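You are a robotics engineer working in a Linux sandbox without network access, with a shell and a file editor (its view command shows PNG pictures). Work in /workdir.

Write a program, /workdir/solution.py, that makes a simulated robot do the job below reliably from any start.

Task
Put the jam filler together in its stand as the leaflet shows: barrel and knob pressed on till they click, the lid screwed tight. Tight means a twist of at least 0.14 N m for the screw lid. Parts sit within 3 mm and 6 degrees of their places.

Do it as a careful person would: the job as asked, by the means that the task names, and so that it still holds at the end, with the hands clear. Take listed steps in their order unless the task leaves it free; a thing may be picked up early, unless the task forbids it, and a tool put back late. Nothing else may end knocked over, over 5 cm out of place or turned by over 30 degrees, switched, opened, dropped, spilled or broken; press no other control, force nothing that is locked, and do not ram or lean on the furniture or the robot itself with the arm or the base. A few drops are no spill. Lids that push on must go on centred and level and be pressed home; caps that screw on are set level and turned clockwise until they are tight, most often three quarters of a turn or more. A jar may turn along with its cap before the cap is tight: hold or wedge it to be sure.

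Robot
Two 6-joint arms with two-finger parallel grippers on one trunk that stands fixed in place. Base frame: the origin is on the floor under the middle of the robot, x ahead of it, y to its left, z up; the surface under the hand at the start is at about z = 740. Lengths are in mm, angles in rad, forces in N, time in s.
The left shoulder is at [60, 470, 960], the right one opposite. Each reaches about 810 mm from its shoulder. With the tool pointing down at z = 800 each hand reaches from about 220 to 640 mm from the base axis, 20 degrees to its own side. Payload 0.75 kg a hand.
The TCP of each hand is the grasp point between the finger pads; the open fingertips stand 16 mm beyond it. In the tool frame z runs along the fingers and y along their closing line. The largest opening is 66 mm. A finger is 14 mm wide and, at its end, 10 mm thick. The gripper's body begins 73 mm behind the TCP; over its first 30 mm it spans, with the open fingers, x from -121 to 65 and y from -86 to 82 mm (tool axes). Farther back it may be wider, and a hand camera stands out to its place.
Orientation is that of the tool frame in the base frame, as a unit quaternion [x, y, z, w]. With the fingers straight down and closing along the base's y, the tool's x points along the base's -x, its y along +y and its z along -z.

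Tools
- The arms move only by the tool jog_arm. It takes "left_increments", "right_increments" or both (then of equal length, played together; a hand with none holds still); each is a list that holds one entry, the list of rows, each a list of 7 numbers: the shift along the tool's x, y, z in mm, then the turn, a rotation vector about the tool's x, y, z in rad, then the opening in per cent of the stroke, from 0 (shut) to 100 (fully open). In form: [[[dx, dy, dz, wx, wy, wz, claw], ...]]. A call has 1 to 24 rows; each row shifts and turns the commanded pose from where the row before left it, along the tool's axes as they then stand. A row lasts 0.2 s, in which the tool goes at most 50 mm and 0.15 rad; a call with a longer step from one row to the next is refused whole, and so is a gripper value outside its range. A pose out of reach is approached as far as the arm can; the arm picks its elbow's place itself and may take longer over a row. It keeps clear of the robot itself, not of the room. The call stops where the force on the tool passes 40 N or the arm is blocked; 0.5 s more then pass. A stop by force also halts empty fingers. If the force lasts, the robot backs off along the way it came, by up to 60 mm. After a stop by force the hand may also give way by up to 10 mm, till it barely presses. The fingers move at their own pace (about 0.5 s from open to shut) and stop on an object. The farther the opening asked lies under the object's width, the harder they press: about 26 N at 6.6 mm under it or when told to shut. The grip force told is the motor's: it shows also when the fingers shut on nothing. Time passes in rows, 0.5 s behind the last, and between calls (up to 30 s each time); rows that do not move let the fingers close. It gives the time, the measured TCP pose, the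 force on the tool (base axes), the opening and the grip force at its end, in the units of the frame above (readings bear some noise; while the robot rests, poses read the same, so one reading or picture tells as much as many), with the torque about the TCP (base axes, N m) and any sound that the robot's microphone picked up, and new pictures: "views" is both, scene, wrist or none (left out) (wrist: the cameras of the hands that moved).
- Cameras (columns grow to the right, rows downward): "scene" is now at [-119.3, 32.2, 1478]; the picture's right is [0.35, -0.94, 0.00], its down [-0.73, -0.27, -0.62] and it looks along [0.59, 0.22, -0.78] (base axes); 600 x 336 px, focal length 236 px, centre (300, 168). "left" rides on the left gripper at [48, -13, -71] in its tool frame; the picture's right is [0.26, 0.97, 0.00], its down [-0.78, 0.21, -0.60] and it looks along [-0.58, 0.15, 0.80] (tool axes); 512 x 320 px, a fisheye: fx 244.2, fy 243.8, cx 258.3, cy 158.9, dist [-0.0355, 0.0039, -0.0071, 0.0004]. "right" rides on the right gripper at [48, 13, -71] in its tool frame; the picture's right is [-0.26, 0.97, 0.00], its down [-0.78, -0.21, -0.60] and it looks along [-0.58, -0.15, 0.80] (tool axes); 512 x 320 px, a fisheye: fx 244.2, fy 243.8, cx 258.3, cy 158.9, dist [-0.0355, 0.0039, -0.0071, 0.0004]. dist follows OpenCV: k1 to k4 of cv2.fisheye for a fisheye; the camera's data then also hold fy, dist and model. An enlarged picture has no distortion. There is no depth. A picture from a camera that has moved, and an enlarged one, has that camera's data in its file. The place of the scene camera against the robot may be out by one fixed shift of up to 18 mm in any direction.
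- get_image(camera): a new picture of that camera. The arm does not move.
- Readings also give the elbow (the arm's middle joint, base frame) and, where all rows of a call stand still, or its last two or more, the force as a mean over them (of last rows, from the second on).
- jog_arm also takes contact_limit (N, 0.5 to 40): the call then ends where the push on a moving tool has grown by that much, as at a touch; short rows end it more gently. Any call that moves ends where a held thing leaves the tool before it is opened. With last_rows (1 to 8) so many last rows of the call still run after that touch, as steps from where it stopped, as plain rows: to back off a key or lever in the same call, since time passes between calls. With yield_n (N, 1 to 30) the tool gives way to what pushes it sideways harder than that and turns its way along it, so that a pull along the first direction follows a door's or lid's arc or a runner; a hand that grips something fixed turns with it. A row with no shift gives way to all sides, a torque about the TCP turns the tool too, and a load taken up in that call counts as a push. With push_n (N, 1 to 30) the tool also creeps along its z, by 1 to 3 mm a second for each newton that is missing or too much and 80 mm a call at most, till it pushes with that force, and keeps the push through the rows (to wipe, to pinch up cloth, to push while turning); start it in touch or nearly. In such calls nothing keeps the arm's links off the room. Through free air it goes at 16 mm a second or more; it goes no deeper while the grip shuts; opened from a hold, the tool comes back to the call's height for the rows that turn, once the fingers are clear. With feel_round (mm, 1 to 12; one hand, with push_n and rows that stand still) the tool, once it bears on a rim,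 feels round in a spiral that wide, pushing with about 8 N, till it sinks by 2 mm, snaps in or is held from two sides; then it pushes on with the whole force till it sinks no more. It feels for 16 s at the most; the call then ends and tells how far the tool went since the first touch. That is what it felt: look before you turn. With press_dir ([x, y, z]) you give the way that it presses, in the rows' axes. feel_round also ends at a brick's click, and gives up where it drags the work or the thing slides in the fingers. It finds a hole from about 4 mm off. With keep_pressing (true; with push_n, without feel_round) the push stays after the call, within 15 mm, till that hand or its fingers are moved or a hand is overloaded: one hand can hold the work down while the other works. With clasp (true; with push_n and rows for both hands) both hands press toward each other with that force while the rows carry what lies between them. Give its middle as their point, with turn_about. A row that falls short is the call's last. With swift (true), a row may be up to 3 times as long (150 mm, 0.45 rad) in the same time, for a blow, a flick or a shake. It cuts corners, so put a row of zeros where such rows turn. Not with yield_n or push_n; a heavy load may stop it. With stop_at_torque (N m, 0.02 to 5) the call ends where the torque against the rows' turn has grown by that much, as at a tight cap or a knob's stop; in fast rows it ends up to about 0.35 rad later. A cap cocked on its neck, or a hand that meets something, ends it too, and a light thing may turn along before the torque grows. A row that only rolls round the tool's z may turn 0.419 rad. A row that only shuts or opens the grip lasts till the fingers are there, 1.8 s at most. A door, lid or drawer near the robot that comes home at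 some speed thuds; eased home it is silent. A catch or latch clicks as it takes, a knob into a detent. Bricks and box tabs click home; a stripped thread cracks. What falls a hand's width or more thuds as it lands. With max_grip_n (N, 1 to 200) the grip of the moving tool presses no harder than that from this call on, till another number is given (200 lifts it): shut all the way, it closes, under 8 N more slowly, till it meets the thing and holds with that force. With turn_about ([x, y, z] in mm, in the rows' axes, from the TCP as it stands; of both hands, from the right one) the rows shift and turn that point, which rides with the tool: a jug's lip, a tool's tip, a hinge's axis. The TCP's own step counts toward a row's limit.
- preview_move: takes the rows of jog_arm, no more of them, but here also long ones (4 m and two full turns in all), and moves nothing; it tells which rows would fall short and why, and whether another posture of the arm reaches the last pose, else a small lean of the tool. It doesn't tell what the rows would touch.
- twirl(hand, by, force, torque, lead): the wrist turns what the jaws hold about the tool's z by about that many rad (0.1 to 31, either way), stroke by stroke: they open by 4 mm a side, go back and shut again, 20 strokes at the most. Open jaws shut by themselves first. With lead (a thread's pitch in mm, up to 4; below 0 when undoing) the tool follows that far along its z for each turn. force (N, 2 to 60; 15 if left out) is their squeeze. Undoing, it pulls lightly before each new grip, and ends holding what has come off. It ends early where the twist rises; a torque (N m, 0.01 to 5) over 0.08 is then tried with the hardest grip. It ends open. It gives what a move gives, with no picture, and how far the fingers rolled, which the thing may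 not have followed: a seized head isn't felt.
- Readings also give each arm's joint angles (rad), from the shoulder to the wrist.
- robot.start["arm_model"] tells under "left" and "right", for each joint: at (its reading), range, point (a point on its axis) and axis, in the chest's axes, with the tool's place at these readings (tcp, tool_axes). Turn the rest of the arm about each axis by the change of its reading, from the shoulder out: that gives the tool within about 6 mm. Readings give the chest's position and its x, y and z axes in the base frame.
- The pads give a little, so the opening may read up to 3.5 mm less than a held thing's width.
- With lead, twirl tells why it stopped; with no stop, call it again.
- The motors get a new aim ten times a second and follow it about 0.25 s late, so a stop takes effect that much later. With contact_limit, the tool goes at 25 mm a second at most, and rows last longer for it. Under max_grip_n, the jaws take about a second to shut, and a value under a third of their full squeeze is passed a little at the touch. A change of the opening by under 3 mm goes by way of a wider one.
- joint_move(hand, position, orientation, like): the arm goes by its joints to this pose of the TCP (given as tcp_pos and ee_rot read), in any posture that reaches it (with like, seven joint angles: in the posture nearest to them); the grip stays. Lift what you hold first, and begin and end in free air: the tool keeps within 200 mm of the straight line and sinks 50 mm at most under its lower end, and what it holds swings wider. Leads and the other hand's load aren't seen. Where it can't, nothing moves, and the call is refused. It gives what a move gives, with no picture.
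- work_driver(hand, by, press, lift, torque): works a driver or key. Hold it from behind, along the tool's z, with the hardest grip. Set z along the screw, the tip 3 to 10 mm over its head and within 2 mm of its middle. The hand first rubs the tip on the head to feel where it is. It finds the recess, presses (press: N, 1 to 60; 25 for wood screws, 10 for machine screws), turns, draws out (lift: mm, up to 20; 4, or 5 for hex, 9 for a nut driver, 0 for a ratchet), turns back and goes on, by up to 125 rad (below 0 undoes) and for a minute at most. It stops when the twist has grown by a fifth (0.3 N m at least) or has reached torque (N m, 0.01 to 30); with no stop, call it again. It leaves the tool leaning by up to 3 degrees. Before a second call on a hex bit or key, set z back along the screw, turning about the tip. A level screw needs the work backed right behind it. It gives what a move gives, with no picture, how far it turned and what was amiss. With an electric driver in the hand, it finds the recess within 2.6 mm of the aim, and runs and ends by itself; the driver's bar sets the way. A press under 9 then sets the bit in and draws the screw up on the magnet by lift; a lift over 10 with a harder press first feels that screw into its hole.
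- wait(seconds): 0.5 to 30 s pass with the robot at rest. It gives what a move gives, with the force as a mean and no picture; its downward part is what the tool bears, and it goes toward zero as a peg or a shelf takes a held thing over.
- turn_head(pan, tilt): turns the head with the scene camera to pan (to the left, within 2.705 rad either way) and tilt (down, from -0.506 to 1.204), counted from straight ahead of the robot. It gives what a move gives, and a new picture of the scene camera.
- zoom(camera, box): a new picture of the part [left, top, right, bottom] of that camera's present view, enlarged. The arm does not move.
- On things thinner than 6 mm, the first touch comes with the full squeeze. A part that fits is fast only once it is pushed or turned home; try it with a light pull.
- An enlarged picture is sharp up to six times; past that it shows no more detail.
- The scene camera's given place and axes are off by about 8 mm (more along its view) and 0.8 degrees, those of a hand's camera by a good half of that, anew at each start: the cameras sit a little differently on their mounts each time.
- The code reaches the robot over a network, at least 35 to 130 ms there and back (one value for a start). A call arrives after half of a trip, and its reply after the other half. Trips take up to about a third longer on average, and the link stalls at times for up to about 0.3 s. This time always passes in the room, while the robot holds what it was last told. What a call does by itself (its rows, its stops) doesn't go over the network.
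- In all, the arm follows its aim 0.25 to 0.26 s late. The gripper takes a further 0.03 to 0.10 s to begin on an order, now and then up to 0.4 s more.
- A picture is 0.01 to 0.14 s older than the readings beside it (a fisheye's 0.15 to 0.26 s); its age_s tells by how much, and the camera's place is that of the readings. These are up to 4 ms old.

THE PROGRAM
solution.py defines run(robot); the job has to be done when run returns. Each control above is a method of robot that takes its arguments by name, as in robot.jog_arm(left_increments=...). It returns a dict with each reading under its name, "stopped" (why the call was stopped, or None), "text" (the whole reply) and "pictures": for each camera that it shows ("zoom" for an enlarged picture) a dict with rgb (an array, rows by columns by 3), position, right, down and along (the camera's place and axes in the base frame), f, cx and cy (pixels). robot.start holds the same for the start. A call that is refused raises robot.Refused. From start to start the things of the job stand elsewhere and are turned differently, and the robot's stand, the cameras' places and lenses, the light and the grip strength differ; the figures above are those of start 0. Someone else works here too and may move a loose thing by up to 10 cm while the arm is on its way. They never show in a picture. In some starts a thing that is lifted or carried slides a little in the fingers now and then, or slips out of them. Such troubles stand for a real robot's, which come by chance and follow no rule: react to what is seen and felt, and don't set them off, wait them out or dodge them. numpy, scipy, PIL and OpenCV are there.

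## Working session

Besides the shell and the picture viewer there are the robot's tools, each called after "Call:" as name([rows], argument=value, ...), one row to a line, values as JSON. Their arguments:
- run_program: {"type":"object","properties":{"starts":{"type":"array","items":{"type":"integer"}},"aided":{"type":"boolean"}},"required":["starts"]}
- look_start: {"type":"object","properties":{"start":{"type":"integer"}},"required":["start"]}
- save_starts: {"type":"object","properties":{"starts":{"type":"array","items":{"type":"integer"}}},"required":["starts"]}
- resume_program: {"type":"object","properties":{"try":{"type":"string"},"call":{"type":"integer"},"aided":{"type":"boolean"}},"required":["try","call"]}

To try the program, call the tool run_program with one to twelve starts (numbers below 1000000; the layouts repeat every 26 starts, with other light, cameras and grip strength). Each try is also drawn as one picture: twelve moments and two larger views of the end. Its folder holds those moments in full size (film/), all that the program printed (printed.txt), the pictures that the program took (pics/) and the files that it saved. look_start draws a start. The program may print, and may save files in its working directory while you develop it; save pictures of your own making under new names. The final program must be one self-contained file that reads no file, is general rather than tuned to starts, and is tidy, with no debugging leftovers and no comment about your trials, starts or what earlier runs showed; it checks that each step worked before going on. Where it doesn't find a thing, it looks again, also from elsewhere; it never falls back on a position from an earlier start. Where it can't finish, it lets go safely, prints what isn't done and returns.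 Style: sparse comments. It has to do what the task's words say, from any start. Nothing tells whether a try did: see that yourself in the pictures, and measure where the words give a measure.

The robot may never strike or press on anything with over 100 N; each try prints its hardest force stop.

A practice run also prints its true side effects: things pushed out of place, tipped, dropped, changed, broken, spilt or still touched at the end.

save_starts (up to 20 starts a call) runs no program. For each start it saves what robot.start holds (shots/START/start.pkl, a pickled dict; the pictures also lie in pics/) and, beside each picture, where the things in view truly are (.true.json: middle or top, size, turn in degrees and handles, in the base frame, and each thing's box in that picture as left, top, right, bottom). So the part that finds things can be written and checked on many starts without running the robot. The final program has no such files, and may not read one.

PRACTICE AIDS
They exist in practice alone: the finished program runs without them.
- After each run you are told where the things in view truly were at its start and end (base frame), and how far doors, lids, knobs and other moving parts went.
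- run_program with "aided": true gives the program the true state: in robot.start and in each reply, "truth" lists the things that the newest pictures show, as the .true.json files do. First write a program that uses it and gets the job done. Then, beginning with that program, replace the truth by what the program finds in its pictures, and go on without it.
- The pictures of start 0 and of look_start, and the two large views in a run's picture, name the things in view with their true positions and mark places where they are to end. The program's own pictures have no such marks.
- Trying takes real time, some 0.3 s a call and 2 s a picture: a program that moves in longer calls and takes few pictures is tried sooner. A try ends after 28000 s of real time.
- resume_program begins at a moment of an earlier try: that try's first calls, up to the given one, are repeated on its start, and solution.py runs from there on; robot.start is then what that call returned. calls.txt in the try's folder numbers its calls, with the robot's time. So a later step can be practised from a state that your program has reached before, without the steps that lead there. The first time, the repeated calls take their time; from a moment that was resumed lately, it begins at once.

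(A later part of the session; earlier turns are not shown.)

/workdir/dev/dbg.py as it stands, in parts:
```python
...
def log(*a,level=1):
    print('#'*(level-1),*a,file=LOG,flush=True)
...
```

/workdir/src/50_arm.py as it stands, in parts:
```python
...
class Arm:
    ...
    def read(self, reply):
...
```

```bash
cd /workdir; for s in 218 219 220 221 222 223; do echo "=== $s"; grep -v '^#' runs/048_start$s/log.txt | awk '/FLIPPED/{f=1} !f&&/FLIP|Error/ || f&&/ plan |TROUBLE|REPLAN|gripped|sight (knob|lid|collar|barrel|nozzle).*tilt ([1-9][0-9]|1[0-9][0-9])\./' | cut -c1-130 | grep -v 'gripped'; done
```

```text
=== 218
 FLIP knob False (np.int64(1), np.int64(0), np.int64(24)) 59.99999999999999 34.409314702890455 1.535702101787185
 FLIP knob False (np.int64(0), np.int64(0), np.int64(13)) -50.0 0.10952673607735007 0.10902603013734749
 FLIP knob False (np.int64(0), np.int64(0), np.int64(13)) -50.0 0.1090924637402631 0.10902603013734749
 FLIP knob False (np.int64(0), np.int64(0), np.int64(13)) -50.0 0.11379681096879016 0.10902603013734749
 FLIP lid False (np.int64(1), np.int64(0), np.int64(23)) 50.0 2.8729565187277157 3.6949000431640497
 FLIP lid True (np.int64(0), np.int64(0), np.int64(5)) -130.0 5.023297149529766 2.613884837452466
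 FLIP collar True (np.int64(1), np.int64(1), np.int64(14)) -40.0 6.406346328299945 3.270930392714708
 plan nozzle: right grip 0 lean 40 cost 3.2+3.7+0.0 None
 plan barrel: right grip 0 lean 20 cost 0.3+0.2+0.0 None
 plan piston: right grip 0 lean 20 cost 0.3+1.7+0.0 None
 plan lid: right grip 0 lean -130 cost 3.1+2.7+22.9 (array([ 353.8, -106.3,  766.9]), array([-0.3,  0.9,  0. ]))
 sight lid 0.69 [ 2.6 -0.8 -0.7] tilt 179.5 hover -0.7
 sight lid 0.70 [-0.3 -0.5 -1. ] tilt 178.5 hover -1.9
 plan lid: right grip 0 lean 50 cost 3.7+2.6+5.2 (array([ 350., -156.,  740.]), array([0., 0., 1.]))
 sight lid 0.76 [-0.8  0.4 -1.4] tilt 89.2 hover -1.6
 sight lid 0.64 [ 0.  -0.1  0.4] tilt 88.8 hover -1.2
 plan lid: right grip 0 lean 10 cost 0.1+2.1+0.0 None
 plan collar: left grip 0 lean -40 cost 2.0+4.2+5.8 (array([422.,  48., 749.]), array([0., 0., 1.]))
 sight collar 0.79 [ 3.8 -1.7 -0.7] tilt 89.7 hover -0.7
 sight collar 0.74 [-0.3  0.5 -0.1] tilt 90.3 hover -0.8
 REPLAN the collar lies otherwise than it seemed
 plan collar: right grip 0 lean -30 cost 5.0+1.7+4.9 (array([350., -96., 740.]), array([0., 0., 1.]))
 sight collar 0.88 [ 4.9 -2.  -0.2] tilt 90.2 hover -0.9
 REPLAN the collar lies otherwise than it seemed
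 plan collar: left grip 1 lean 60 cost 3.4+5.7+5.8 (array([422.,  48., 749.]), array([0., 0., 1.]))
 sight collar 0.81 [-4.2  3.7 -1.9] tilt 90.0 hover -2.8
 REPLAN the collar lies otherwise than it seemed
 plan collar: right grip 0 lean 50 cost 4.2+2.7+6.1 (array([290., -60., 740.]), array([0., 0., 1.]))
 sight collar 0.88 [ 5.5 -3.6  2.1] tilt 89.7 hover -0.8
 sight collar 0.88 [-0.3 -0.   0.4] tilt 89.8 hover -0.4
 plan collar: right grip 0 lean 10 cost 0.2+1.9+0.0 None
 plan knob: right grip 0 lean 30 cost 1.9+0.3+0.0 None
 sight knob 0.87 [ 4.6 -2.6 -2.3] tilt 60.6 hover -2.3
 sight knob 0.78 [-0.6 -0.1  0.7] tilt 60.3 hover -1.7
=== 219
 FLIP knob False (np.int64(0), np.int64(0), np.int64(15)) -29.999999999999996 2.234518468024286 5.15733620212235
 FLIP knob False (np.int64(0), np.int64(0), np.int64(12)) -59.99999999999999 0.26138893927381324 0.22962560968079018
 FLIP knob False (np.int64(0), np.int64(0), np.int64(12)) -59.99999999999999 0.23187383976295817 0.22962560968079018
 FLIP knob False (np.int64(0), np.int64(0), np.int64(12)) -59.99999999999999 0.2449364695398053 0.22962560968079018
 FLIP collar True (np.int64(0), np.int64(0), np.int64(23)) 50.0 2.8305436999907787 5.022501030865375
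 FLIP nozzle False (np.int64(1), np.int64(0), np.int64(23)) 50.0 3.636600207725432 2.046507452643942
 FLIP nozzle True (np.int64(1), np.int64(1), np.int64(7)) -110.0 5.609248671910749 3.1415772800162336
 plan nozzle: left grip 1 lean -130 cost 1.5+2.0+14.6 (array([398. , 173.3, 784.8]), array([ 0. , -1. , -0.1]))
 sight nozzle 0.81 [-0.9 -2.2  0.4] tilt 179.8 hover 0.6
 sight nozzle 0.81 [-0.1 -0.   0.1] tilt 180.0 hover 0.8
 plan nozzle: right grip 0 lean 40 cost 4.1+3.8+0.0 None
 sight nozzle 0.72 [ 3.  20.7 -1.9] tilt 69.5 hover -2.0
 sight nozzle 0.70 [-0.3  0.   0.2] tilt 69.4 hover -1.8
 plan barrel: left grip 0 lean 30 cost 0.7+0.3+3.4 (array([434., -36., 740.]), array([0., 0., 1.]))
 plan barrel: right grip 0 lean 10 cost 0.1+0.1+0.0 None
 plan piston: right grip 0 lean 10 cost 0.2+1.5+0.0 None
 plan lid: right grip 0 lean 30 cost 3.1+2.4+0.0 None
 plan collar: left grip 1 lean -40 cost 2.2+3.9+5.8 (array([434.,  36., 749.]), array([0., 0., 1.]))
 sight collar 0.85 [10.4 12.5  0.8] tilt 90.3 hover 0.9
 REPLAN the collar lies otherwise than it seemed
 plan collar: left grip 1 lean 60 cost 2.8+5.7+5.8 (array([434.,  36., 749.]), array([0., 0., 1.]))
 sight collar 0.85 [ 1.2  0.9 -1. ] tilt 90.0 hover -0.1
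 REPLAN the collar lies otherwise than it seemed
 plan collar: left grip 0 lean 100 cost 0.4+0.3+23.9 (array([379.2,  75. , 763. ]), array([-0.9, -0.5,  0. ]))
 sight collar 0.85 [-1.   0.8 -0.6] tilt 90.3 hover -0.8
 REPLAN the collar lies otherwise than it seemed
 plan collar: left grip 1 lean -40 cost 4.9+3.9+5.8 (array([434.,  36., 749.]), array([0., 0., 1.]))
 sight collar 0.89 [ 0.7 -1.6  1.8] tilt 89.6 hover 1.0
 sight collar 0.85 [0.3 0.2 0.2] tilt 89.7 hover 1.2
 plan collar: right grip 0 lean 20 cost 0.9+1.9+0.0 None
 plan knob: right grip 0 lean -40 cost 3.2+3.1+3.9 (array([434.,  48., 749.]), array([0., 0., 1.]))
 sight knob 0.93 [ 2.4  3.4 -2.4] tilt 62.5 hover -2.2
 sight knob 0.83 [-0.1 -1.   0.2] tilt 63.1 hover -1.9
 plan knob: right grip 0 lean 30 cost 0.6+0.3+0.0 None
=== 220
 FLIP knob False (np.int64(1), np.int64(0), np.int64(24)) 59.99999999999999 3.223569729553483 1.7107545284533177
 FLIP knob False (np.int64(0), np.int64(0), np.int64(13)) -50.0 0.09445372659967274 0.09528131809908452
 FLIP knob False (np.int64(0), np.int64(0), np.int64(13)) -50.0 0.09486955352463279 0.09528131809908452
 FLIP knob False (np.int64(0), np.int64(0), np.int64(13)) -50.0 0.09534643922747535 0.09528131809908452
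 FLIP barrel True (np.int64(1), np.int64(1), np.int64(32)) 140.0 2.961339129559323 2.5258142071900074
 FLIP collar True (np.int64(0), np.int64(0), np.int64(23)) 50.0 3.129856694293858 5.402256478520217
 plan nozzle: left grip 0 lean -40 cost 1.9+0.9+10.6 (array([ 422.8, -149.5,  743.1]), array([-0.6,  0.7,  0.3]))
 plan nozzle: right grip 0 lean 40 cost 1.5+3.7+0.0 None
 sight nozzle 0.70 [ 3.1 -1.8  0.8] tilt 69.1 hover 0.5
 sight nozzle 0.67 [0.5 0.3 0.4] tilt 69.0 hover 0.9
 plan barrel: left grip 2 lean -120 cost 2.3+3.0+12.1 (array([350., -92., 763.]), array([ 0., -1.,  0.]))
 sight barrel 0.79 [ 0.5 -3.1 -0.7] tilt 179.6 hover -0.5
 sight barrel 0.83 [-0.3  0.1  0.1] tilt 179.6 hover -0.4
 plan barrel: right grip 0 lean 60 cost 1.9+1.7+3.1 (array([ 398., -144.,  740.]), array([0., 0., 1.]))
 sight barrel 0.70 [ 3.4 -1.8  1.5] tilt 90.6 hover 1.1
 sight barrel 0.79 [-0.1  0.4  0.2] tilt 90.7 hover 1.2
 plan barrel: right grip 0 lean 10 cost 0.0+0.1+0.0 None
 plan piston: right grip 0 lean 20 cost 0.5+1.7+0.0 None
 plan lid: left grip 0 lean 0 cost 0.0+0.2+6.1 (array([410.,  72., 749.]), array([0., 0., 1.]))
 plan lid: right grip 0 lean 30 cost 0.8+2.3+0.0 None
 plan collar: left grip 1 lean 60 cost 2.5+5.4+5.9 (array([446.,  36., 749.]), array([0., 0., 1.]))
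 sight collar 0.84 [-1.   0.5 -3.5] tilt 89.8 hover -3.5
 sight collar 0.84 [ 0.1 -0.   0.6] tilt 90.0 hover -2.9
 plan collar: right grip 0 lean 30 cost 0.7+2.2+0.0 None
 plan knob: right grip 0 lean 30 cost 2.6+0.3+0.0 None
 sight knob 0.83 [ 8.9 -1.3  1.2] tilt 61.3 hover 1.2
 sight knob 0.75 [-0.7  0.   0. ] tilt 60.9 hover 1.2
=== 221
 FLIP knob False (np.int64(0), np.int64(0), np.int64(24)) 59.99999999999999 27.075676071598185 3.7411591614597377
 FLIP knob False (np.int64(0), np.int64(0), np.int64(14)) -40.0 0.47193590241961936 0.46124309654368983
 FLIP knob False (np.int64(0), np.int64(0), np.int64(14)) -40.0 0.4686678607023551 0.46124309654368983
 FLIP knob False (np.int64(0), np.int64(0), np.int64(14)) -40.0 0.4808479487689823 0.46124309654368983
 FLIP lid False (np.int64(1), np.int64(1), np.int64(14)) -40.0 5.612128172213711 2.5514590900240552
 FLIP lid False (np.int64(1), np.int64(0), np.int64(10)) -80.0 0.8197646927088147 0.6371443606141687
 FLIP lid True (np.int64(1), np.int64(0), np.int64(32)) 140.0 1.9022330433782586 3.583366063251767
 FLIP barrel False (np.int64(1), np.int64(0), np.int64(25)) 70.0 3.0935309786924545 2.8904837040784592
 FLIP barrel True (np.int64(1), np.int64(1), np.int64(6)) -119.99999999999999 2.16337014061753 3.0449077996524325
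 FLIP trouble the left arm was stopped (stopped (left hand): the held thing left the tool; the commanded pose is now the measured 
 FLIP barrel True (np.int64(1), np.int64(1), np.int64(6)) -119.99999999999999 3.1088040074091525 3.0449077996524325
 FLIP trouble the barrel has turned in the fingers
 plan nozzle: left grip 0 lean 70 cost 4.6+0.9+15.8 (array([302. , 146.5, 743.2]), array([ 0. , -0.9,  0.3]))
 plan nozzle: right grip 0 lean 40 cost 5.5+3.8+0.0 None
 sight nozzle 0.69 [ 6.9 -3.6 -5. ] tilt 69.5 hover -5.1
 sight nozzle 0.64 [-0.3  0.1  0.4] tilt 69.7 hover -4.6
 plan barrel: right grip 2 lean 140 cost 2.8+3.1+14.4 (array([530., -40., 763.]), array([0., 1., 0.]))
 sight barrel 0.72 [ 0.9 -4.5 -2. ] tilt 179.6 hover -2.1
 sight barrel 0.75 [ 0.  -0.4  0.2] tilt 179.5 hover -2.0
 plan barrel: left grip 0 lean -40 cost 3.2+2.0+3.8 (array([338.,  84., 740.]), array([0., 0., 1.]))
 sight barrel 0.70 [-3.2  5.8  0.6] tilt 89.8 hover 0.5
 sight barrel 0.67 [0.  0.1 0. ] tilt 89.7 hover 0.4
 TROUBLE the left arm was stopped (stopped (left hand): the held thing left the tool; the commanded pose is now the measured one)
 plan barrel: left grip 0 lean 60 cost 11.2+1.7+3.8 (array([338.,  84., 740.]), array([0., 0., 1.]))
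 sight barrel 0.78 [-1.9 -0.2  0.6] tilt 90.1 hover 1.8
 sight barrel 0.88 [ 0.1 -0.1  0.3] tilt 90.2 hover 2.1
 plan barrel: right grip 0 lean 20 cost 0.5+0.2+0.0 None
 plan piston: right grip 0 lean 10 cost 0.0+1.5+0.0 None
 plan lid: left grip 0 lean 50 cost 4.7+2.7+5.3 (array([338.,  24., 740.]), array([0., 0., 1.]))
 sight lid 0.05 [ 17.1 -16.3  18.9] tilt 54.6 hover 18.3
 TROUBLE the lid is not where it was
 plan lid: left grip 0 lean 10 cost 0.1+0.0+5.3 (array([338.,  24., 740.]), array([0., 0., 1.]))
 sight lid 0.74 [-3.2 -1.1  0.4] tilt 179.9 hover 0.7
 REPLAN the lid lies otherwise than it seemed
 plan lid: left grip 0 lean 140 cost 3.4+2.1+23.1 (array([350.,  83., 767.]), array([ 0., -1.,  0.]))
 sight lid 0.73 [ 1.2 -0.4  1.3] tilt 179.2 hover 1.8
 sight lid 0.67 [ 0.  -0.5  0.2] tilt 179.7 hover 2.1
 plan lid: right grip 0 lean 50 cost 3.0+3.0+5.6 (array([350.,  72., 740.]), array([0., 0., 1.]))
 sight lid 0.76 [ 8.  -5.2 -3.7] tilt 89.2 hover -3.8
 sight lid 0.69 [-0.5  0.3 -0.1] tilt 89.7 hover -3.8
 plan lid: right grip 0 lean 20 cost 0.6+2.0+0.0 None
 plan collar: left grip 0 lean 20 cost 0.4+0.2+5.2 (array([338., -24., 740.]), array([0., 0., 1.]))
 plan collar: right grip 0 lean 10 cost 0.0+1.9+0.0 None
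 plan knob: right grip 0 lean 30 cost 3.5+0.3+0.0 None
 sight knob 0.85 [ 4.5 -3.9 -5.3] tilt 59.4 hover -5.4
 sight knob 0.78 [-0.2 -0.2  0.9] tilt 60.0 hover -4.5
=== 222
 FLIP knob False (np.int64(0), np.int64(0), np.int64(22)) 40.0 1.2896595502142771 1.237400606508394
 FLIP knob False (np.int64(0), np.int64(0), np.int64(13)) -50.0 0.2575944726035703 0.24091338250566902
 FLIP knob False (np.int64(0), np.int64(0), np.int64(13)) -50.0 0.25297387562034934 0.24091338250566902
 FLIP knob False (np.int64(0), np.int64(0), np.int64(13)) -50.0 0.25152516922042895 0.24091338250566902
 FLIP lid False (np.int64(1), np.int64(1), np.int64(23)) 50.0 2.282348514080538 4.1670220271306295
 FLIP lid True (np.int64(0), np.int64(0), np.int64(5)) -130.0 4.512041715815474 2.4584924363908103
 FLIP barrel False (np.int64(1), np.int64(0), np.int64(25)) 70.0 3.0159583598628847 1.4695440086258005
 FLIP trouble the barrel does not come down on the counter
 plan nozzle: right grip 0 lean 40 cost 1.3+3.8+0.0 None
 plan barrel: left grip 2 lean -120 cost 2.5+2.2+13.6 (array([434., 136., 772.]), array([ 0., -1.,  0.]))
 sight barrel 0.71 [-1.3 -3.7  2. ] tilt 179.6 hover 2.0
 sight barrel 0.80 [ 0.2 -0.3  0.2] tilt 179.8 hover 2.3
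 TROUBLE the left arm was stopped (stopped in row 1 (left hand): the held thing left the tool; the commanded pose is now the measu
 plan barrel: right grip 0 lean -50 cost 1.8+2.8+3.2 (array([482., -72., 740.]), array([0., 0., 1.]))
 sight barrel 0.71 [-6.2  3.1 -3.1] tilt 89.6 hover -2.7
 sight barrel 0.69 [-0.6  0.3  0.2] tilt 89.7 hover -2.5
 plan barrel: right grip 0 lean 10 cost 0.1+0.1+0.0 None
 plan piston: left grip 0 lean 0 cost 0.0+0.0+5.5 (array([350.,  72., 740.]), array([0., 0., 1.]))
 plan piston: right grip 0 lean 20 cost 0.2+1.7+0.0 None
 plan lid: right grip 0 lean -130 cost 2.4+2.8+22.5 (array([434.,  61., 776.]), array([0., 1., 0.]))
 sight lid 0.66 [-5.8  0.1 -2.1] tilt 179.2 hover -2.1
 sight lid 0.72 [-0.7  0.4  1.4] tilt 179.5 hover -0.7
 plan lid: left grip 0 lean 50 cost 2.7+1.6+6.7 (array([434.,  84., 749.]), array([0., 0., 1.]))
 sight lid 0.69 [ 15.3  37.6 -12.3] tilt 175.6 hover 2.9
 REPLAN the lid lies otherwise than it seemed
 plan lid: left grip 0 lean 140 cost 2.6+1.6+22.0 (array([434.,  83., 776.]), array([ 0., -1.,  0.]))
 sight lid 0.67 [ 3.   3.  -0.4] tilt 179.0 hover 3.1
 sight lid 0.64 [ 0.  -0.1  0.2] tilt 179.8 hover 3.5
 plan lid: right grip 1 lean 50 cost 3.1+2.2+5.2 (array([ 386., -108.,  740.]), array([0., 0., 1.]))
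 sight lid 0.82 [-11.5   6.4  -1.5] tilt 89.3 hover -1.6
 sight lid 0.67 [ 0.2  0.3 -0.1] tilt 89.8 hover -1.6
 plan lid: right grip 0 lean 10 cost 0.0+2.1+0.0 None
 plan collar: left grip 0 lean 30 cost 0.7+1.1+5.0 (array([386., -96., 740.]), array([0., 0., 1.]))
 plan collar: right grip 0 lean 10 cost 0.0+1.9+0.0 None
 plan knob: right grip 0 lean 30 cost 1.6+0.3+0.0 None
 sight knob 0.87 [-7.4  2.  -4.5] tilt 59.2 hover -4.6
 sight knob 0.80 [ 0.3 -0.5  1.4] tilt 60.0 hover -3.1
=== 223
 FLIP knob False (np.int64(0), np.int64(0), np.int64(0)) -180.0 inf inf
 FLIP trouble the knob is not where it was
 FLIP knob False (np.int64(0), np.int64(0), np.int64(0)) -180.0 inf inf
 FLIP trouble the knob lies otherwise than it seemed
 FLIP knob False (np.int64(0), np.int64(0), np.int64(0)) -180.0 inf inf
 FLIP trouble the knob is not where it was
 FLIP knob False (np.int64(0), np.int64(0), np.int64(0)) -180.0 inf inf
 FLIP trouble the knob is not where it was
 FLIP lid True (np.int64(1), np.int64(1), np.int64(14)) -40.0 5.3325146666268575 2.794940491708713
 FLIP barrel False (np.int64(1), np.int64(0), np.int64(14)) -40.0 2.0975755926493127 5.8756901155928505
 FLIP trouble the left arm was stopped (stopped (left hand): the held thing left the tool; the commanded pose is now the measured 
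 FLIP barrel True (np.int64(1), np.int64(2), np.int64(6)) -119.99999999999999 6.356569260035036 2.557669124681773
 plan nozzle: left grip 0 lean 20 cost 0.3+3.0+0.0 None
 plan barrel: left grip 2 lean 130 cost 3.4+5.2+11.6 (array([ 348.3, -125.4,  762.9]), array([ 0.6, -0.8,  0. ]))
 sight barrel 0.73 [-0.4  1.8  3. ] tilt 179.4 hover 2.9
 sight barrel 0.76 [-0.2 -0.2 -0.2] tilt 179.3 hover 2.6
 plan barrel: right grip 0 lean 70 cost 0.9+2.1+3.2 (array([ 374., -180.,  740.]), array([0., 0., 1.]))
 sight barrel 0.85 [-2.8 -8.5 -1.7] tilt 90.3 hover -1.9
 sight barrel 0.80 [-0.5  0.1  0.1] tilt 90.3 hover -1.8
 plan barrel: right grip 0 lean 10 cost 0.0+0.2+0.0 None
 plan piston: right grip 0 lean 20 cost 0.3+1.7+0.0 None
 plan lid: left grip 0 lean 10 cost 0.1+2.1+0.0 None
 sight lid 0.27 [-24.7  39.6  23.6] tilt 107.9 hover 7.4
 TROUBLE the lid is not where it was
 plan lid: left grip 1 lean 110 cost 6.7+4.5+22.4 (array([521.8,  10.3, 766.9]), array([-0.3, -0.9,  0. ]))
 sight lid 0.34 [  5.   10.1 -13.4] tilt 14.6 hover -3.9
 TROUBLE the lid is not where it was
 plan lid: left grip 0 lean 40 cost 1.3+0.9+5.1 (array([386., 156., 749.]), array([0., 0., 1.]))
 sight lid 0.38 [-11.7  -8.4  -8.4] tilt 90.8 hover -7.8
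 TROUBLE the lid is not where it was
 plan lid: left grip 0 lean 30 cost 3.1+2.3+0.0 None
 sight lid 0.54 [-28.6  -4.7  -6.8] tilt 104.3 hover -6.5
 REPLAN the lid lies otherwise than it seemed
 plan lid: left grip 0 lean 110 cost 0.3+3.8+22.4 (array([521.8,  10.3, 766.9]), array([-0.3, -0.9,  0. ]))
 sight lid 0.45 [  0.2 -13.8 -11.9] tilt 107.3 hover -18.3
 TROUBLE the lid is not where it was
 plan lid: left grip 0 lean 30 cost 5.6+2.3+0.0 None
 sight lid 0.53 [-28.5  -4.6  -6.7] tilt 104.3 hover -6.5
 REPLAN the lid lies otherwise than it seemed
 plan lid: left grip 0 lean -60 cost 1.3+2.9+22.8 (array([518., -11., 767.]), array([0., 1., 0.]))
 sight lid 0.33 [-34.3  29.3   8.7] tilt 21.2 hover 9.8
 TROUBLE the lid is not where it was
 plan lid: left grip 0 lean -30 cost 1.9+1.4+5.1 (array([386., 156., 749.]), array([0., 0., 1.]))
 sight lid 0.35 [  3.9  -4.4 -10.4] tilt 107.5 hover -10.1
 TROUBLE the lid is not where it was
 plan lid: left grip 1 lean -40 cost 22.2+3.6+5.1 (array([434., 156., 749.]), array([0., 0., 1.]))
 sight lid 0.73 [3.2 4.1 1.1] tilt 97.5 hover 0.9
 sight lid 0.67 [ 1.3 -0.1 -0.5] tilt 90.2 hover 1.0
 plan lid: left grip 0 lean 10 cost 0.0+2.1+0.0 None
 plan collar: left grip 0 lean 10 cost 0.6+1.9+0.0 None
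 plan knob: left grip 0 lean 20 cost 0.5+0.2+0.0 None
```

```bash
cd /workdir && for s in 221 222 223; do echo "=== $s"; grep -n -B14 'held thing left' runs/048_start$s/log.txt | grep -v 'settle\|\[s' | cut -c1-170; done; grep -n -A400 'FLIPPED' runs/048_start223/log.txt | grep -A1 'lid\|TROUBLE' | grep -v '^--' | cut -c1-150 | head -90
```

```text
=== 221
240-#   band 0.2285003685951233 0.0001604063762351872
241-#   sunk -14.8
243-   flat 0.86 free 0.86 tilt 90.0
244- sight barrel 0.86 [ 0.3 -0.   0.2] tilt 90.0 hover 2.5
246-#   band 0.22909288048744203 0.014335919767618176
247-#   sunk -14.7
253- gripped 45.2 force 21.4
254: FLIP trouble the left arm was stopped (stopped (left hand): the held thing left the tool; the commanded pose is now the measured one)
--
526- sight barrel 0.70 [-3.2  5.8  0.6] tilt 89.8 hover 0.5
528-#   band 0.2150710308551788 0.006027430426329371
529-#   sunk -13.4
532-   flat 0.67 free 0.67 tilt 89.7
533- sight barrel 0.67 [0.  0.1 0. ] tilt 89.7 hover 0.4
535-#   band 0.02238820208236575 -0.021125604063272477
536-#   sunk -13.5
538- gripped 44.7 force 21.8
539- HEARD thud
540: TROUBLE the left arm was stopped (stopped (left hand): the held thing left the tool; the commanded pose is now the measured one)
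=== 222
339-#   band 0.08545900189783424 0.007419556230306626
340-#   sunk -52.5
344- sight barrel 0.80 [ 0.2 -0.3  0.2] tilt 179.8 hover 2.3
346-#   band 0.12014246996492148 -0.001376485824584961
347-#   sunk -52.5
350- gripped 44.4 force 32.9
351- load 0.87 [-13.7  -1.3  28.7] [-0.1  0.1  0.3]
353: TROUBLE the left arm was stopped (stopped in row 1 (left hand): the held thing left the tool; the commanded pose is now the measured one)
=== 223
135-   press 0 0.4 [ 0.2 -0.3] [-2.8  2.1  1.1] 1.75 0.04 
136- FLIP barrel False (np.int64(1), np.int64(0), np.int64(14)) -40.0 2.0975755926493127 5.8756901155928505
137- sight barrel 0.69 [-2.1 -0.4  1.9] tilt 0.6 hover 1.7
139-#   band 0.10274152085185051 0.017192009491845964
140-#   sunk -53.8
143- sight barrel 0.68 [0.8 0.  0.4] tilt 0.8 hover 2.1
145-#   band -0.0038074064138345423 0.006115965913049876
146-#   sunk -53.8
148- gripped 44.5 force 28.7
149: FLIP trouble the left arm was stopped (stopped (left hand): the held thing left the tool; the commanded pose is now the measured one)
242- survey lid 0.52 (array([388.5, 224.2, 760.3]), 1)
243- survey nozzle 0.79 (array([348.8, 207. , 790. ]), 0)
448- plan lid: left grip 0 lean 10 cost 0.1+2.1+0.0 None
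449- sight first 0.07
450- sight lid 0.27 [-24.7  39.6  23.6] tilt 107.9 hover 7.4
451-#    [s62]
452- TROUBLE the lid is not where it was
453- checkpoint trouble 446
476- survey lid 0.51 (array([677.4, 157.1, 766.9]), 46)
477-   on the stand? 0.21 [366.9  13.3 909.3]
485- plan lid: left grip 1 lean 110 cost 6.7+4.5+22.4 (array([521.8,  10.3, 766.9]), array([-0.3, -0.9,  0. ]))
486- sight first 0.25
487- sight lid 0.34 [  5.   10.1 -13.4] tilt 14.6 hover -3.9
488-#    [s64]
489- TROUBLE the lid is not where it was
490- checkpoint trouble 463
513- survey lid 0.56 (array([495.8, 142.8, 776.7]), 50)
514-   on the stand? 0.20 [367.1  13.2 909.1]
522- plan lid: left grip 0 lean 40 cost 1.3+0.9+5.1 (array([386., 156., 749.]), array([0., 0., 1.]))
523- sight first 0.18
525- sight lid 0.38 [-11.7  -8.4  -8.4] tilt 90.8 hover -7.8
526-#    [s66]
527- TROUBLE the lid is not where it was
528- checkpoint trouble 480
551- survey lid 0.54 (array([467.6, 143.8, 776.9]), 51)
552-   on the stand? 0.20 [367.1  13.2 909.1]
560- plan lid: left grip 0 lean 30 cost 3.1+2.3+0.0 None
561- sight first 0.12
562- sight lid 0.54 [-28.6  -4.7  -6.8] tilt 104.3 hover -6.5
563-#    [s68]
564- REPLAN the lid lies otherwise than it seemed
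565- plan lid: left grip 0 lean 110 cost 0.3+3.8+22.4 (array([521.8,  10.3, 766.9]), array([-0.3, -0.9,  0. ]))
566- sight first 0.12
567- sight lid 0.45 [  0.2 -13.8 -11.9] tilt 107.3 hover -18.3
568-#    [s69]
569- TROUBLE the lid is not where it was
570- checkpoint trouble 503
593- survey lid 0.54 (array([467.6, 143.8, 776.9]), 51)
594-   on the stand? 0.20 [366.8  13.2 909.4]
602- plan lid: left grip 0 lean 30 cost 5.6+2.3+0.0 None
603- sight first 0.09
604- sight lid 0.53 [-28.5  -4.6  -6.7] tilt 104.3 hover -6.5
605-#    [s71]
606- REPLAN the lid lies otherwise than it seemed
607- plan lid: left grip 0 lean -60 cost 1.3+2.9+22.8 (array([518., -11., 767.]), array([0., 1., 0.]))
608- sight first 0.19
609- sight lid 0.33 [-34.3  29.3   8.7] tilt 21.2 hover 9.8
610-#    [s72]
611- TROUBLE the lid is not where it was
612- checkpoint trouble 527
635- survey lid 0.55 (array([467.6, 143.8, 776.9]), 51)
636-   on the stand? 0.20 [366.9  13.2 909.3]
```

```bash
cd /workdir && cat dev/raw.py; sed -n 136,175p runs/048_start223/log.txt | cut -c1-150; sed -n 335,375p runs/048_start222/log.txt | cut -c1-150
```

```text
import sys,glob,pickle,numpy as np
from PIL import Image, ImageDraw
# raw.py size cols run_start:n ...   (suffix 'o' = with overlay)
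size=int(sys.argv[1]); nc=int(sys.argv[2]); ims=[]; d=None
for a in sys.argv[3:]:
    if ':' in a: r,a=a.split(':'); d=glob.glob('/workdir/runs/'+r.replace('_','_start'))[0]
    if a.endswith('o'): im=Image.open(f'{d}/s{int(a[:-1]):03d}.jpg')
    else:
        im=Image.fromarray(pickle.load(open(f'{d}/s{int(a):03d}.pkl','rb'))[0]['rgb'].astype(np.uint8))
    im=im.resize((size,int(size*im.height/im.width)),Image.LANCZOS)
    if not a.endswith('o'): ImageDraw.Draw(im).text((3,3),a,fill=(255,255,0))
    ims.append(im)
h=max(i.height for i in ims); W=Image.new('RGB',(size*nc,h*((len(ims)+nc-1)//nc)))
for k,i in enumerate(ims): W.paste(i,(size*(k%nc),h*(k//nc)))
W.save('/tmp/a.png')
 FLIP barrel False (np.int64(1), np.int64(0), np.int64(14)) -40.0 2.0975755926493127 5.8756901155928505
 sight barrel 0.69 [-2.1 -0.4  1.9] tilt 0.6 hover 1.7
#    [s25]
#   band 0.10274152085185051 0.017192009491845964
#   sunk -53.8
#   settle [-1.1 -1.1 -1.5] [0.1 0.3 0.2] [1.  0.  1.9]
#   settle [ 0.2 -0.4 -0.4] [-0.2 -0.1  0. ] [ 0.5 -0.1  0.7]
 sight barrel 0.68 [0.8 0.  0.4] tilt 0.8 hover 2.1
#    [s26]
#   band -0.0038074064138345423 0.006115965913049876
#   sunk -53.8
#   settle [-0.3  0.3 -1. ] [-0.1  0.1  0. ] [ 1.7 -0.6  1.9]
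 gripped 44.5 force 28.7
 FLIP trouble the left arm was stopped (stopped (left hand): the held thing left the tool; the commanded pose is now the measured one)
 survey board 0.81 [424.3 247.  755. ]
 survey stand 0.77 [369.6  17.  754.1]
#   change [560.   6.] 0.92
#   change [566.  56.] 0.76
#   change [608.  20.] 0.73
#   change [614.  70.] 0.32
#   change [596. -30.] 0.21
#   change [542. 100.] 0.07
#   change [ 716. -176.] 0.04
 survey knob 0.88 (array([367.2, 380.1, 760.6]), 0)
#   change [560.   6.] 0.92
#   change [566.  56.] 0.76
#   change [608.  20.] 0.73
#   change [614.  70.] 0.32
#   change [596. -30.] 0.21
#   change [542. 100.] 0.07
#   change [ 716. -176.] 0.04
 survey collar 0.84 (array([580. , 344.7, 746.1]), 1)
#   change [560.   6.] 0.92
#   change [566.  56.] 0.76
#   change [608.  20.] 0.73
#   change [614.  70.] 0.32
#   change [596. -30.] 0.21
#   change [542. 100.] 0.07
#   change [ 716. -176.] 0.04
 survey piston 0.78 (array([545.5, -79. , 796.6]), 0)
#    [s44]
 plan barrel: left grip 2 lean -120 cost 2.5+2.2+13.6 (array([434., 136., 772.]), array([ 0., -1.,  0.]))
 sight barrel 0.71 [-1.3 -3.7  2. ] tilt 179.6 hover 2.0
#    [s45]
#   band 0.08545900189783424 0.007419556230306626
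#   sunk -52.5
#   settle [-0.7 -1.9  1.4] [-0.5  0.2  0.3] [-3.2  2.2  2. ]
#   settle [-1.5  0.2  0.2] [-0.1  0.2 -0.1] [-1.   0.9  0.7]
#   settle [-0.6  0.3 -0.6] [0.1 0.1 0.2] [ 0.8 -0.3  0.2]
 sight barrel 0.80 [ 0.2 -0.3  0.2] tilt 179.8 hover 2.3
#    [s46]
#   band 0.12014246996492148 -0.001376485824584961
#   sunk -52.5
#   settle [ 1.9 -0.2 -0.7] [-0.  -0.3  0.2] [-4.   2.8  1. ]
#   settle [ 0.2  0.5 -0.8] [ 0.1 -0.1 -0.2] [-0.5  0.   0.4]
 gripped 44.4 force 32.9
 load 0.87 [-13.7  -1.3  28.7] [-0.1  0.1  0.3]
#    [s47]
 TROUBLE the left arm was stopped (stopped in row 1 (left hand): the held thing left the tool; the commanded pose is now the measured one)
 checkpoint trouble 362
 survey board 0.77 [495.7 150.3 729.5]
 survey stand 0.63 [ 533.3 -224.5  728.8]
#   change [422.  76.] 0.72
#   change [472.  78.] 0.36
#   change [394.  12.] 0.21
#   change [422. 126.] 0.19
#   change [ 518. -194.] 0.10
#   change [ 610. -254.] 0.09
#   change [ 540. -240.] 0.04
 survey knob 0.86 (array([408.1, -13.6, 756.1]), 61)
#   change [422.  76.] 0.72
#   change [472.  78.] 0.36
#   change [422. 126.] 0.19
#   change [394.  12.] 0.16
#   change [ 518. -194.] 0.10
#   change [ 610. -254.] 0.09
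#   change [ 540. -240.] 0.04
 survey collar 0.77 (array([558.6,  77.1, 755.3]), 1)
#   change [422.  76.] 0.72
#   change [472.  78.] 0.36
#   change [422. 126.] 0.19
```

```bash
cd /workdir && python3 dev/raw.py 400 3 048_223:62o 048_223:64o 048_223:66o 048_223:68o 048_223:72o 048_223:74o
```

```text
(no output)
```

View /tmp/a.png

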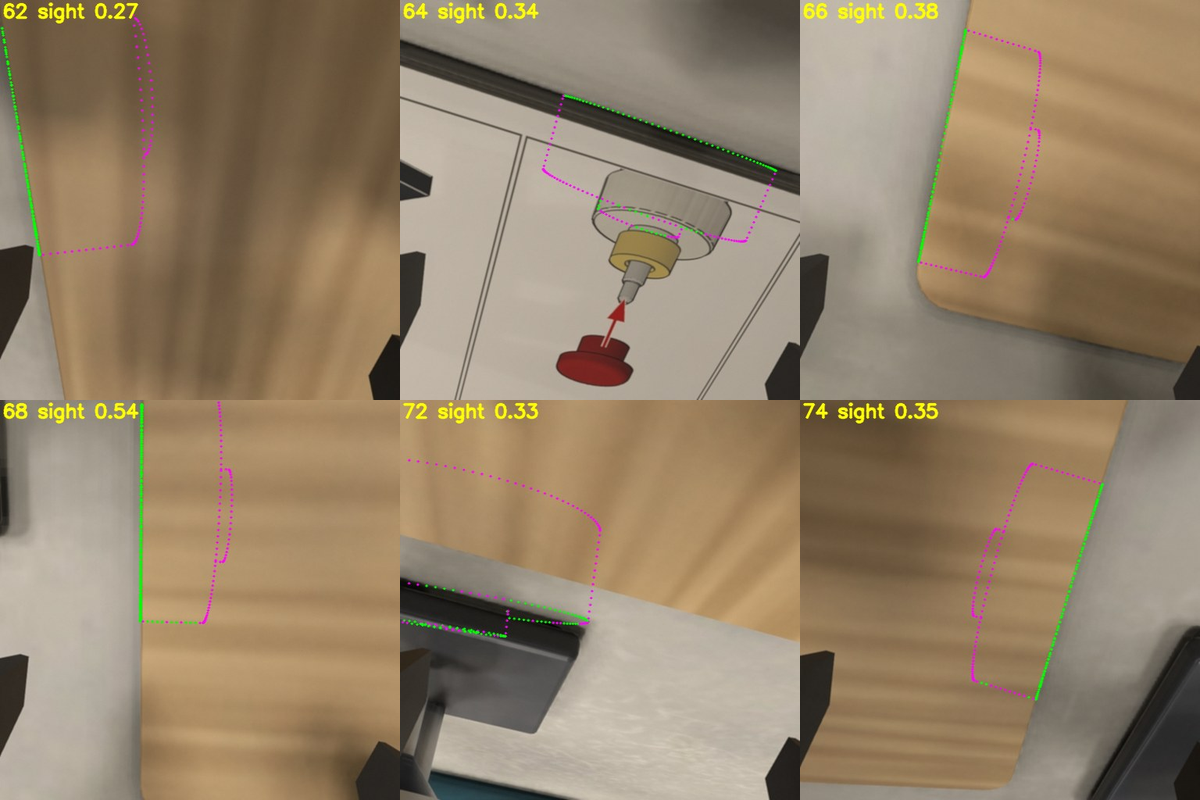

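```bash
cd /workdir && sed -n 636,720p runs/048_start223/log.txt | grep -v 'change\|settle' | cut -c1-150 | head -50; grep -n 'FLIP lid' -A12 runs/048_start223/log.txt | grep -v settle | head -20; python3 dev/raw.py 1200 1 048_223:63o
```

```text
   on the stand? 0.20 [366.9  13.2 909.3]
#    [s73]
 plan lid: left grip 0 lean -30 cost 1.9+1.4+5.1 (array([386., 156., 749.]), array([0., 0., 1.]))
 sight first 0.15
 sight lid 0.35 [  3.9  -4.4 -10.4] tilt 107.5 hover -10.1
#    [s74]
 TROUBLE the lid is not where it was
 checkpoint trouble 545
 survey board 0.81 [424.3 247.  755. ]
 survey stand 0.65 [369.6  17.  754.2]
 survey knob 0.88 (array([367.2, 380. , 760.6]), 0)
 survey collar 0.84 (array([580. , 344.8, 746.1]), 0)
 survey lid 0.32 None
   on the stand? 0.20 [361.6  20.7 913.9]
#    [s75]
 SEEK lid left [562.  20. 760.]
 survey lid 0.61 (array([628.1,  27.6, 767.5]), 97)
#    [s76]
 SEEK lid right [526. -16. 760.]
 survey lid 0.59 (array([656.9,  79.2, 767.9]), 51)
#    [s77]
 SEEK lid left [312. 208. 760.]
 survey lid 0.27 None
#    [s78]
 SEEK lid left [388.  22. 760.]
 survey lid 0.44 None
#    [s79]
 SEEK lid right [449.  -21.9 760. ]
 survey lid 0.64 (array([627.1,  23.1, 767.4]), 94)
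#    [s80]
 plan lid: left grip 1 lean -40 cost 22.2+3.6+5.1 (array([434., 156., 749.]), array([0., 0., 1.]))
   flat 0.54 free 0.73 tilt 97.5
 sight lid 0.73 [3.2 4.1 1.1] tilt 97.5 hover 0.9
#    [s81]
#   sunk -17.9
   flat 0.62 free 0.67 tilt 99.0
 sight lid 0.67 [ 1.3 -0.1 -0.5] tilt 90.2 hover 1.0
#    [s82]
#   sunk -17.7
 gripped 53.1 force 28.4
 load 0.61 [-0.2  1.4 -1. ] [-0.  -3.8  0. ]
#    [s83]
#   lower 9.6 11.0 [ 0.6 -0.5] [-3.1  1.6  1.1] 
#   lower 7.6 6.6 [ 1.2 -0.1] [-3.   1.1  1.4] 
#   lower 5.6 5.6 [ 0.3 -1. ] [0.2 1.2 1. ] 
#   lower 3.6 3.8 [0.1 1.3] [-5.   1.6  2. ] 
#   lower 1.6 3.5 [0.5 0.8] [-0.1  2.2  6. ] 
   lowered to 3.5 [0.5 0.8] [-0.1  2.2  6. ]
   press 0 0.1 [ 0.3 -0.1] [ 5.4 -2.1 -2.3] -0.89 0.08 
114: FLIP lid True (np.int64(1), np.int64(1), np.int64(14)) -40.0 5.3325146666268575 2.794940491708713
115- sight lid 0.87 [ 2.7 -1.3  1. ] tilt 0.6 hover 1.1
116-#    [s22]
117-#   sunk -6.8
119- sight lid 0.81 [ 0.3 -0.2  0.7] tilt 0.7 hover 1.7
120-#    [s23]
121-#   sunk -6.8
124- NOTE touch [-3.7  0.7 -2.2] [ 2.3  4.7 14. ]
125- gripped 52.8 force 29.0
126- load 0.76 [-1.4  0.8  1.9] [0.4 0.8 0.3]
```

```bash
cd /workdir && sed -n 205,305p src/35_things.py
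```

```text
    def plan(self, image, height, view=None):
        """The image as seen from above, if all it shows lay at that height."""
        return self.view.sample(image, (view or self.view).project(np.insert(self.GRID, 2, height, -1)))

    def front_edge(self):
        grey = cv2.blur(self.plan(self.colours, TABLE).max(2), (9, 1))
        drop = np.minimum(grey[2:] - grey[:-2], 0.25)
        beyond = cv2.blur(np.minimum(grey, 1), (1, 15), anchor=(0, 14))[:-2]
        columns = np.arange(80, 480, 4)
        score = (drop * (beyond < 0.75))[:, columns]
        y = self.GRID[0, columns, 1]
        lines = [(slope, x) for slope in np.arange(-0.15, 0.15, 0.005) for x in range(225, 400, 2)]
        rows = np.array([(slope * y + x - self.CORNER[0]) / self.CELL - 0.5 for slope, x in lines]).astype(int)
        return lines[score[rows.clip(0), np.arange(len(y))].mean(1).argmax()]

    def unexplained(self, without):
        """The share of the picture in which no known thing but these shows."""
        mask = np.ones(self.view.size[::-1], np.float32)
        for shape, T in self.counter.bodies(without):
            pixels = self.view.outline(shape, T, 5.0, beyond=1000)[1]
            if len(pixels) > 2:
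                cv2.fillConvexPoly(mask, cv2.convexHull(np.int32(pixels)), 0)
        return mask

    def busy_places(self, thing):
        """A grid of places, each with a search radius, near which edges crowd that belong to nothing known."""
        xx, _, yy = cv2.split(self.view.slopes(1.0)[0])
        edges = self.plan((xx + yy > FAINT ** 2) * self.unexplained([self.counter.board]), TABLE + 25)
        crowded = cv2.blur(edges * (self.counter.inland(self.GRID) > 0), (19, 19)) > 0.12
        busy = cv2.dilate(np.uint8(crowded), np.ones((55, 55), np.uint8))[10:290:45, 35::45].ravel()
        grid = np.insert(self.GRID[10:290:45, 35::45].reshape(-1, 2), 2, TABLE + 4 + min(thing.heart[2], 25), -1)
        return [(p, 62) for p in grid[busy > 0] if self.counter.inland(p) > -45]

    def coloured_places(self, thing):
        """Places, each with a search radius, where the thing's colour shows."""
        height = TABLE + 4 + min(thing.heart[2], 25)
        mask = COLOURS[thing.colour](*cv2.split(self.plan(self.colours, height)))
        mask = np.uint8(mask & (self.counter.inland(self.GRID) > (0 if thing.colour == "dark" else -20)))
        large = not isinstance(thing, Part)
        mask = cv2.morphologyEx(mask, cv2.MORPH_OPEN, np.ones((13, 13) if large else (2, 2)))
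        if thing.colour == "wood":
            mask = cv2.morphologyEx(mask, cv2.MORPH_CLOSE, np.ones((41, 41)))
        _, _, stats, centres = cv2.connectedComponentsWithStats(mask)
        places = [np.append(self.CORNER + centres[i, ::-1] * self.CELL, height)
                  for i in np.argsort(-stats[:, 4]) if i and stats[i, 4] > (600 if large else 12)]
        places = [p for p in places if self.counter.is_free(thing, pose(p - thing.heart), self.view.eye)]
        return [(p, 45 if large else 18) for p in places[:4]]

    def changed_places(self):
        """Places, each with a search radius, where edges show that were not in the picture before."""
        def strength(view, reach):
            xx, _, yy = cv2.split(view.slopes(1.0)[0])
            return self.plan(cv2.dilate(np.sqrt(xx + yy), np.ones((reach, reach))), height, view)

        counter, height = self.counter, TABLE + 20
        now, then = strength(self.view, 3), strength(self.before, 7)
        fresh = (now > 1.5 * then + 0.006) & (then > 0) & (counter.inland(self.GRID) > -25)
        share, places = cv2.blur(fresh * self.plan(self.unexplained([counter.board, counter.stand]), height), (21, 21)), []
        while share.max() > 0.04 and len(places) < 8:
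            log("  change", self.GRID.reshape(-1, 2)[share.argmax()], f"{share.max():.2f}", level=2)  # DBG
            spot = self.GRID.reshape(-1, 2)[share.argmax()]
            share[np.linalg.norm(self.GRID - spot, axis=2) < 50] = 0
            places.append((np.append(spot, height), 45))
        return places

    def find_leaflet(self):
        T = self.counter.leaflet.pose
        if T is not None:
            return self.view.find(LEAFLET, upright(T, TABLE), 18, slack=((15, 15, 2), (0.005, 0.02, 0.05)))[0]
        guesses = [pose((x, y, TABLE), rot(Z * a)) for x in (620, 680) for y in (-40, 40, 120)
                   for a in deg(np.arange(-12, 13, 3))]
        return self.best(self.counter.leaflet, [(T, 55) for T in guesses], 4, anywhere=True)[0]

    def best(self, thing, guesses, keep, anywhere=False):
        """Sweeps round each guess, fits the most promising and gives the best pose with its quality."""
        view, counter, shape = self.view, self.counter, thing.shape
        large = not isinstance(thing, Part)
        peaks = []
        for T, radius in guesses:
            centre = apply(T, shape.centre)
            scale, pixel = view.scale(centre), view.project(centre)
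            if (abs(pixel - view.size / 2) > view.size / 2 + radius * scale).any():
                continue
            score, shifts = view.sweep(shape, T, radius * scale, max(2, round(scale * (2.5 if large else 1.2))))
            for value, shift in summits(score, shifts, 2):
                ray = view.ray(pixel + shift)
                peaks.append((value, shifted(T, view.eye + ray * (centre[2] - view.eye[2]) / ray[2] - centre)))
        others = self.screens + ([] if large else counter.bodies([thing]))
        found, tried = [], []
        for _, T in sorted(peaks, key=lambda peak: -peak[0]):
            marks = apply(T, shape.centre + 20 * (np.eye(3) if large else np.outer((0, 1), Z)))
            if all(abs(marks - other).max() > 3.5 for other in tried) and (anywhere or counter.is_free(thing, T, view.eye)):
                tried.append(marks)
                slack = (15, (0.02, 0.02, 0.1)) if large else (10, 0.02 if T[2, 2] > 0.99 else 0.15)
                for spread in (6, 3, 1.5) if large else (1.5,):
                    T, quality = view.fit(shape, T, others, spread, slack)
                whole = len(view.outline(shape, T, 3.0, beyond=1000)[0])
                shown = len(view.outline(shape, T, 3.0, others)[0]) / max(1, whole)
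                rest = T if anywhere else counter.grounded(thing, T, view.eye)
                doubts = sum(norm(apply(rest, shape.centre) - place) < 15 for place in thing.doubted)
```

View /tmp/a.png

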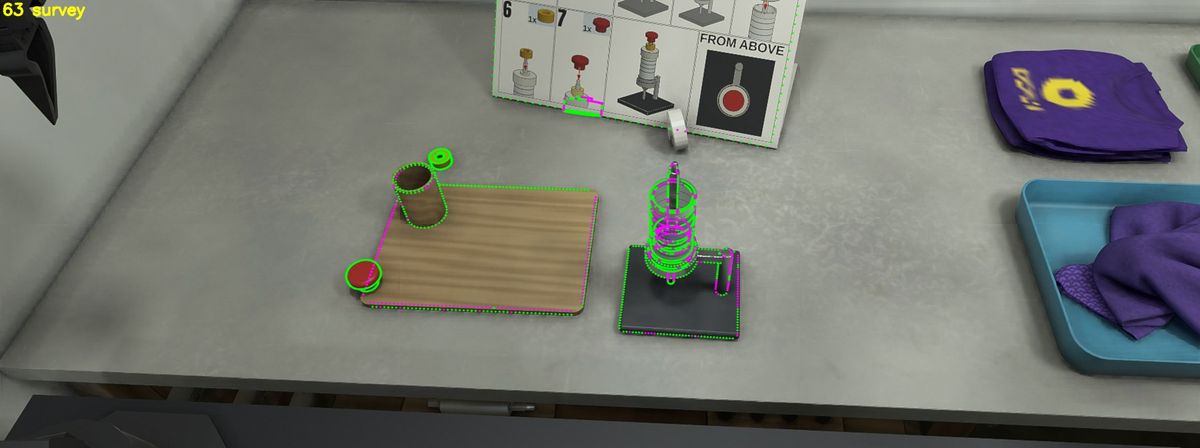

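```bash
cd /workdir && python3 - <<'EOF'
import glob,re,collections
for f in sorted(glob.glob('runs/0[34]*/log.txt')):
    if '/042' in f: continue
    L=[l for l in open(f).read().split('\n') if not l.startswith('#')]
    part=None; out=[]; since=0
    for i,l in enumerate(L):
        m=re.match(r' plan (\w+): (\w+) grip (\d) lean (\S+)',l)
        if m: part=f'{m[1]}/{m[2][0]}{m[3]}:{m[4]}'
        m=re.match(r' FLIP (\w+) [TF]',l)
        if m: part='flip '+m[1]
        if 'held thing left' in l: out.append(part+' LOST after'+L[i-1][:22])
        m=re.match(r' load \S+ \[(.*?)\]',l)
        if m and sum(float(x)**2 for x in m[1].split())>36: out.append(part+' slid '+m[1])
    if out: print(f[5:18],out)
EOF
```

```text
034_start105/ ['barrel/l0:0 slid  2.3 -0.2 17.4']
034_start108/ ['nozzle/l0:40 LOST after HEARD thud']
034_start112/ ['nozzle/r0:40 LOST after gripped 51.0 force 32', 'lid/l0:10 LOST after HEARD thud']
034_start114/ ['barrel/r0:20 slid 3.7 0.2 8.2', 'knob/r0:20 LOST after HEARD thud']
034_start115/ ['knob/r0:30 slid  2.6 -0.4  5.6']
035_start118/ ['barrel/l0:10 LOST after gripped 44.4 force 26', 'piston/r0:70 LOST after gripped 8.8 force 27.', 'piston/l1:70 slid -2.5  1.9  6.1']
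036_start130/ ['barrel/l0:60 slid -29.9   1.7  27.5', 'lid/l0:10 LOST after gripped 52.6 force 33']
036_start135/ ['barrel/r0:10 slid -1.7 -0.7 20.7']
036_start136/ ['barrel/r0:10 slid -0.5  0.2  6.6']
036_start139/ ['nozzle/l0:-30 LOST after gripped 51.1 force 32']
038_start144/ ['barrel/l2:140 LOST after gripped 44.5 force 32', 'piston/r0:10 slid -2.4  0.4 10.6']
038_start146/ ['nozzle/l0:70 LOST after gripped 51.0 force 23', 'barrel/r0:10 slid 1.5 1.  9.1']
039_start144/ ['nozzle/r0:40 slid -6.9  0.2  9.2', 'barrel/l0:10 slid  7.5 -0.7 19.3', 'piston/r0:10 slid -0.2  0.3  6.5']
040_start154/ ['nozzle/r0:40 LOST after gripped 50.3 force 33', 'nozzle/l0:-50 slid  5.1 -1.7  5.2', 'nozzle/r0:40 slid 4.7 0.4 4.7']
040_start156/ ['barrel/l0:60 slid -2.9  1.7  5.9']
041_start164/ ['barrel/r0:10 slid  3.7  1.2 22.7']
041_start169/ ['barrel/r0:10 slid -2.2  0.2  5.6']
041_start171/ ['knob/l0:20 slid  2.2 -0.2  7. ']
041_start174/ ['barrel/l0:0 LOST after gripped 44.3 force 25', 'barrel/l0:60 slid -5.1  1.9  5.2']
043_start189/ ['nozzle/l0:40 LOST after gripped 50.9 force 32', 'nozzle/l1:-90 slid -0.7 -0.6  6. ', 'nozzle/r0:40 slid -0.1  1.   6.3']
043_start191/ ['nozzle/r0:40 slid -6.6 -0.5  9.5']
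043_start193/ ['nozzle/l0:40 LOST after gripped 50.9 force 24', 'barrel/r0:10 slid  2.7 -0.2 18.7']
048_start218/ ['nozzle/r0:40 slid 4.  1.1 5.8']
048_start221/ ['flip knob slid  4.3 -0.8  4.7', 'flip lid slid -2.3  0.1  7. ', 'flip barrel slid  5.6 -0.5  4.1', 'flip barrel LOST after gripped 45.2 force 21', 'flip barrel slid 15.1 -0.5  9. ', 'barrel/l0:-40 LOST after HEARD thud', 'barrel/l0:60 slid -8.2 -0.7  0.3', 'lid/l0:140 slid -0.9 -0.5  7.6']
048_start222/ ['barrel/l2:-120 slid -13.7  -1.3  28.7', 'barrel/l2:-120 LOST after load 0.87 [-13.7  -1.', 'knob/r0:30 slid 3.4 0.2 5.2']
048_start223/ ['flip barrel LOST after gripped 44.5 force 28']
```

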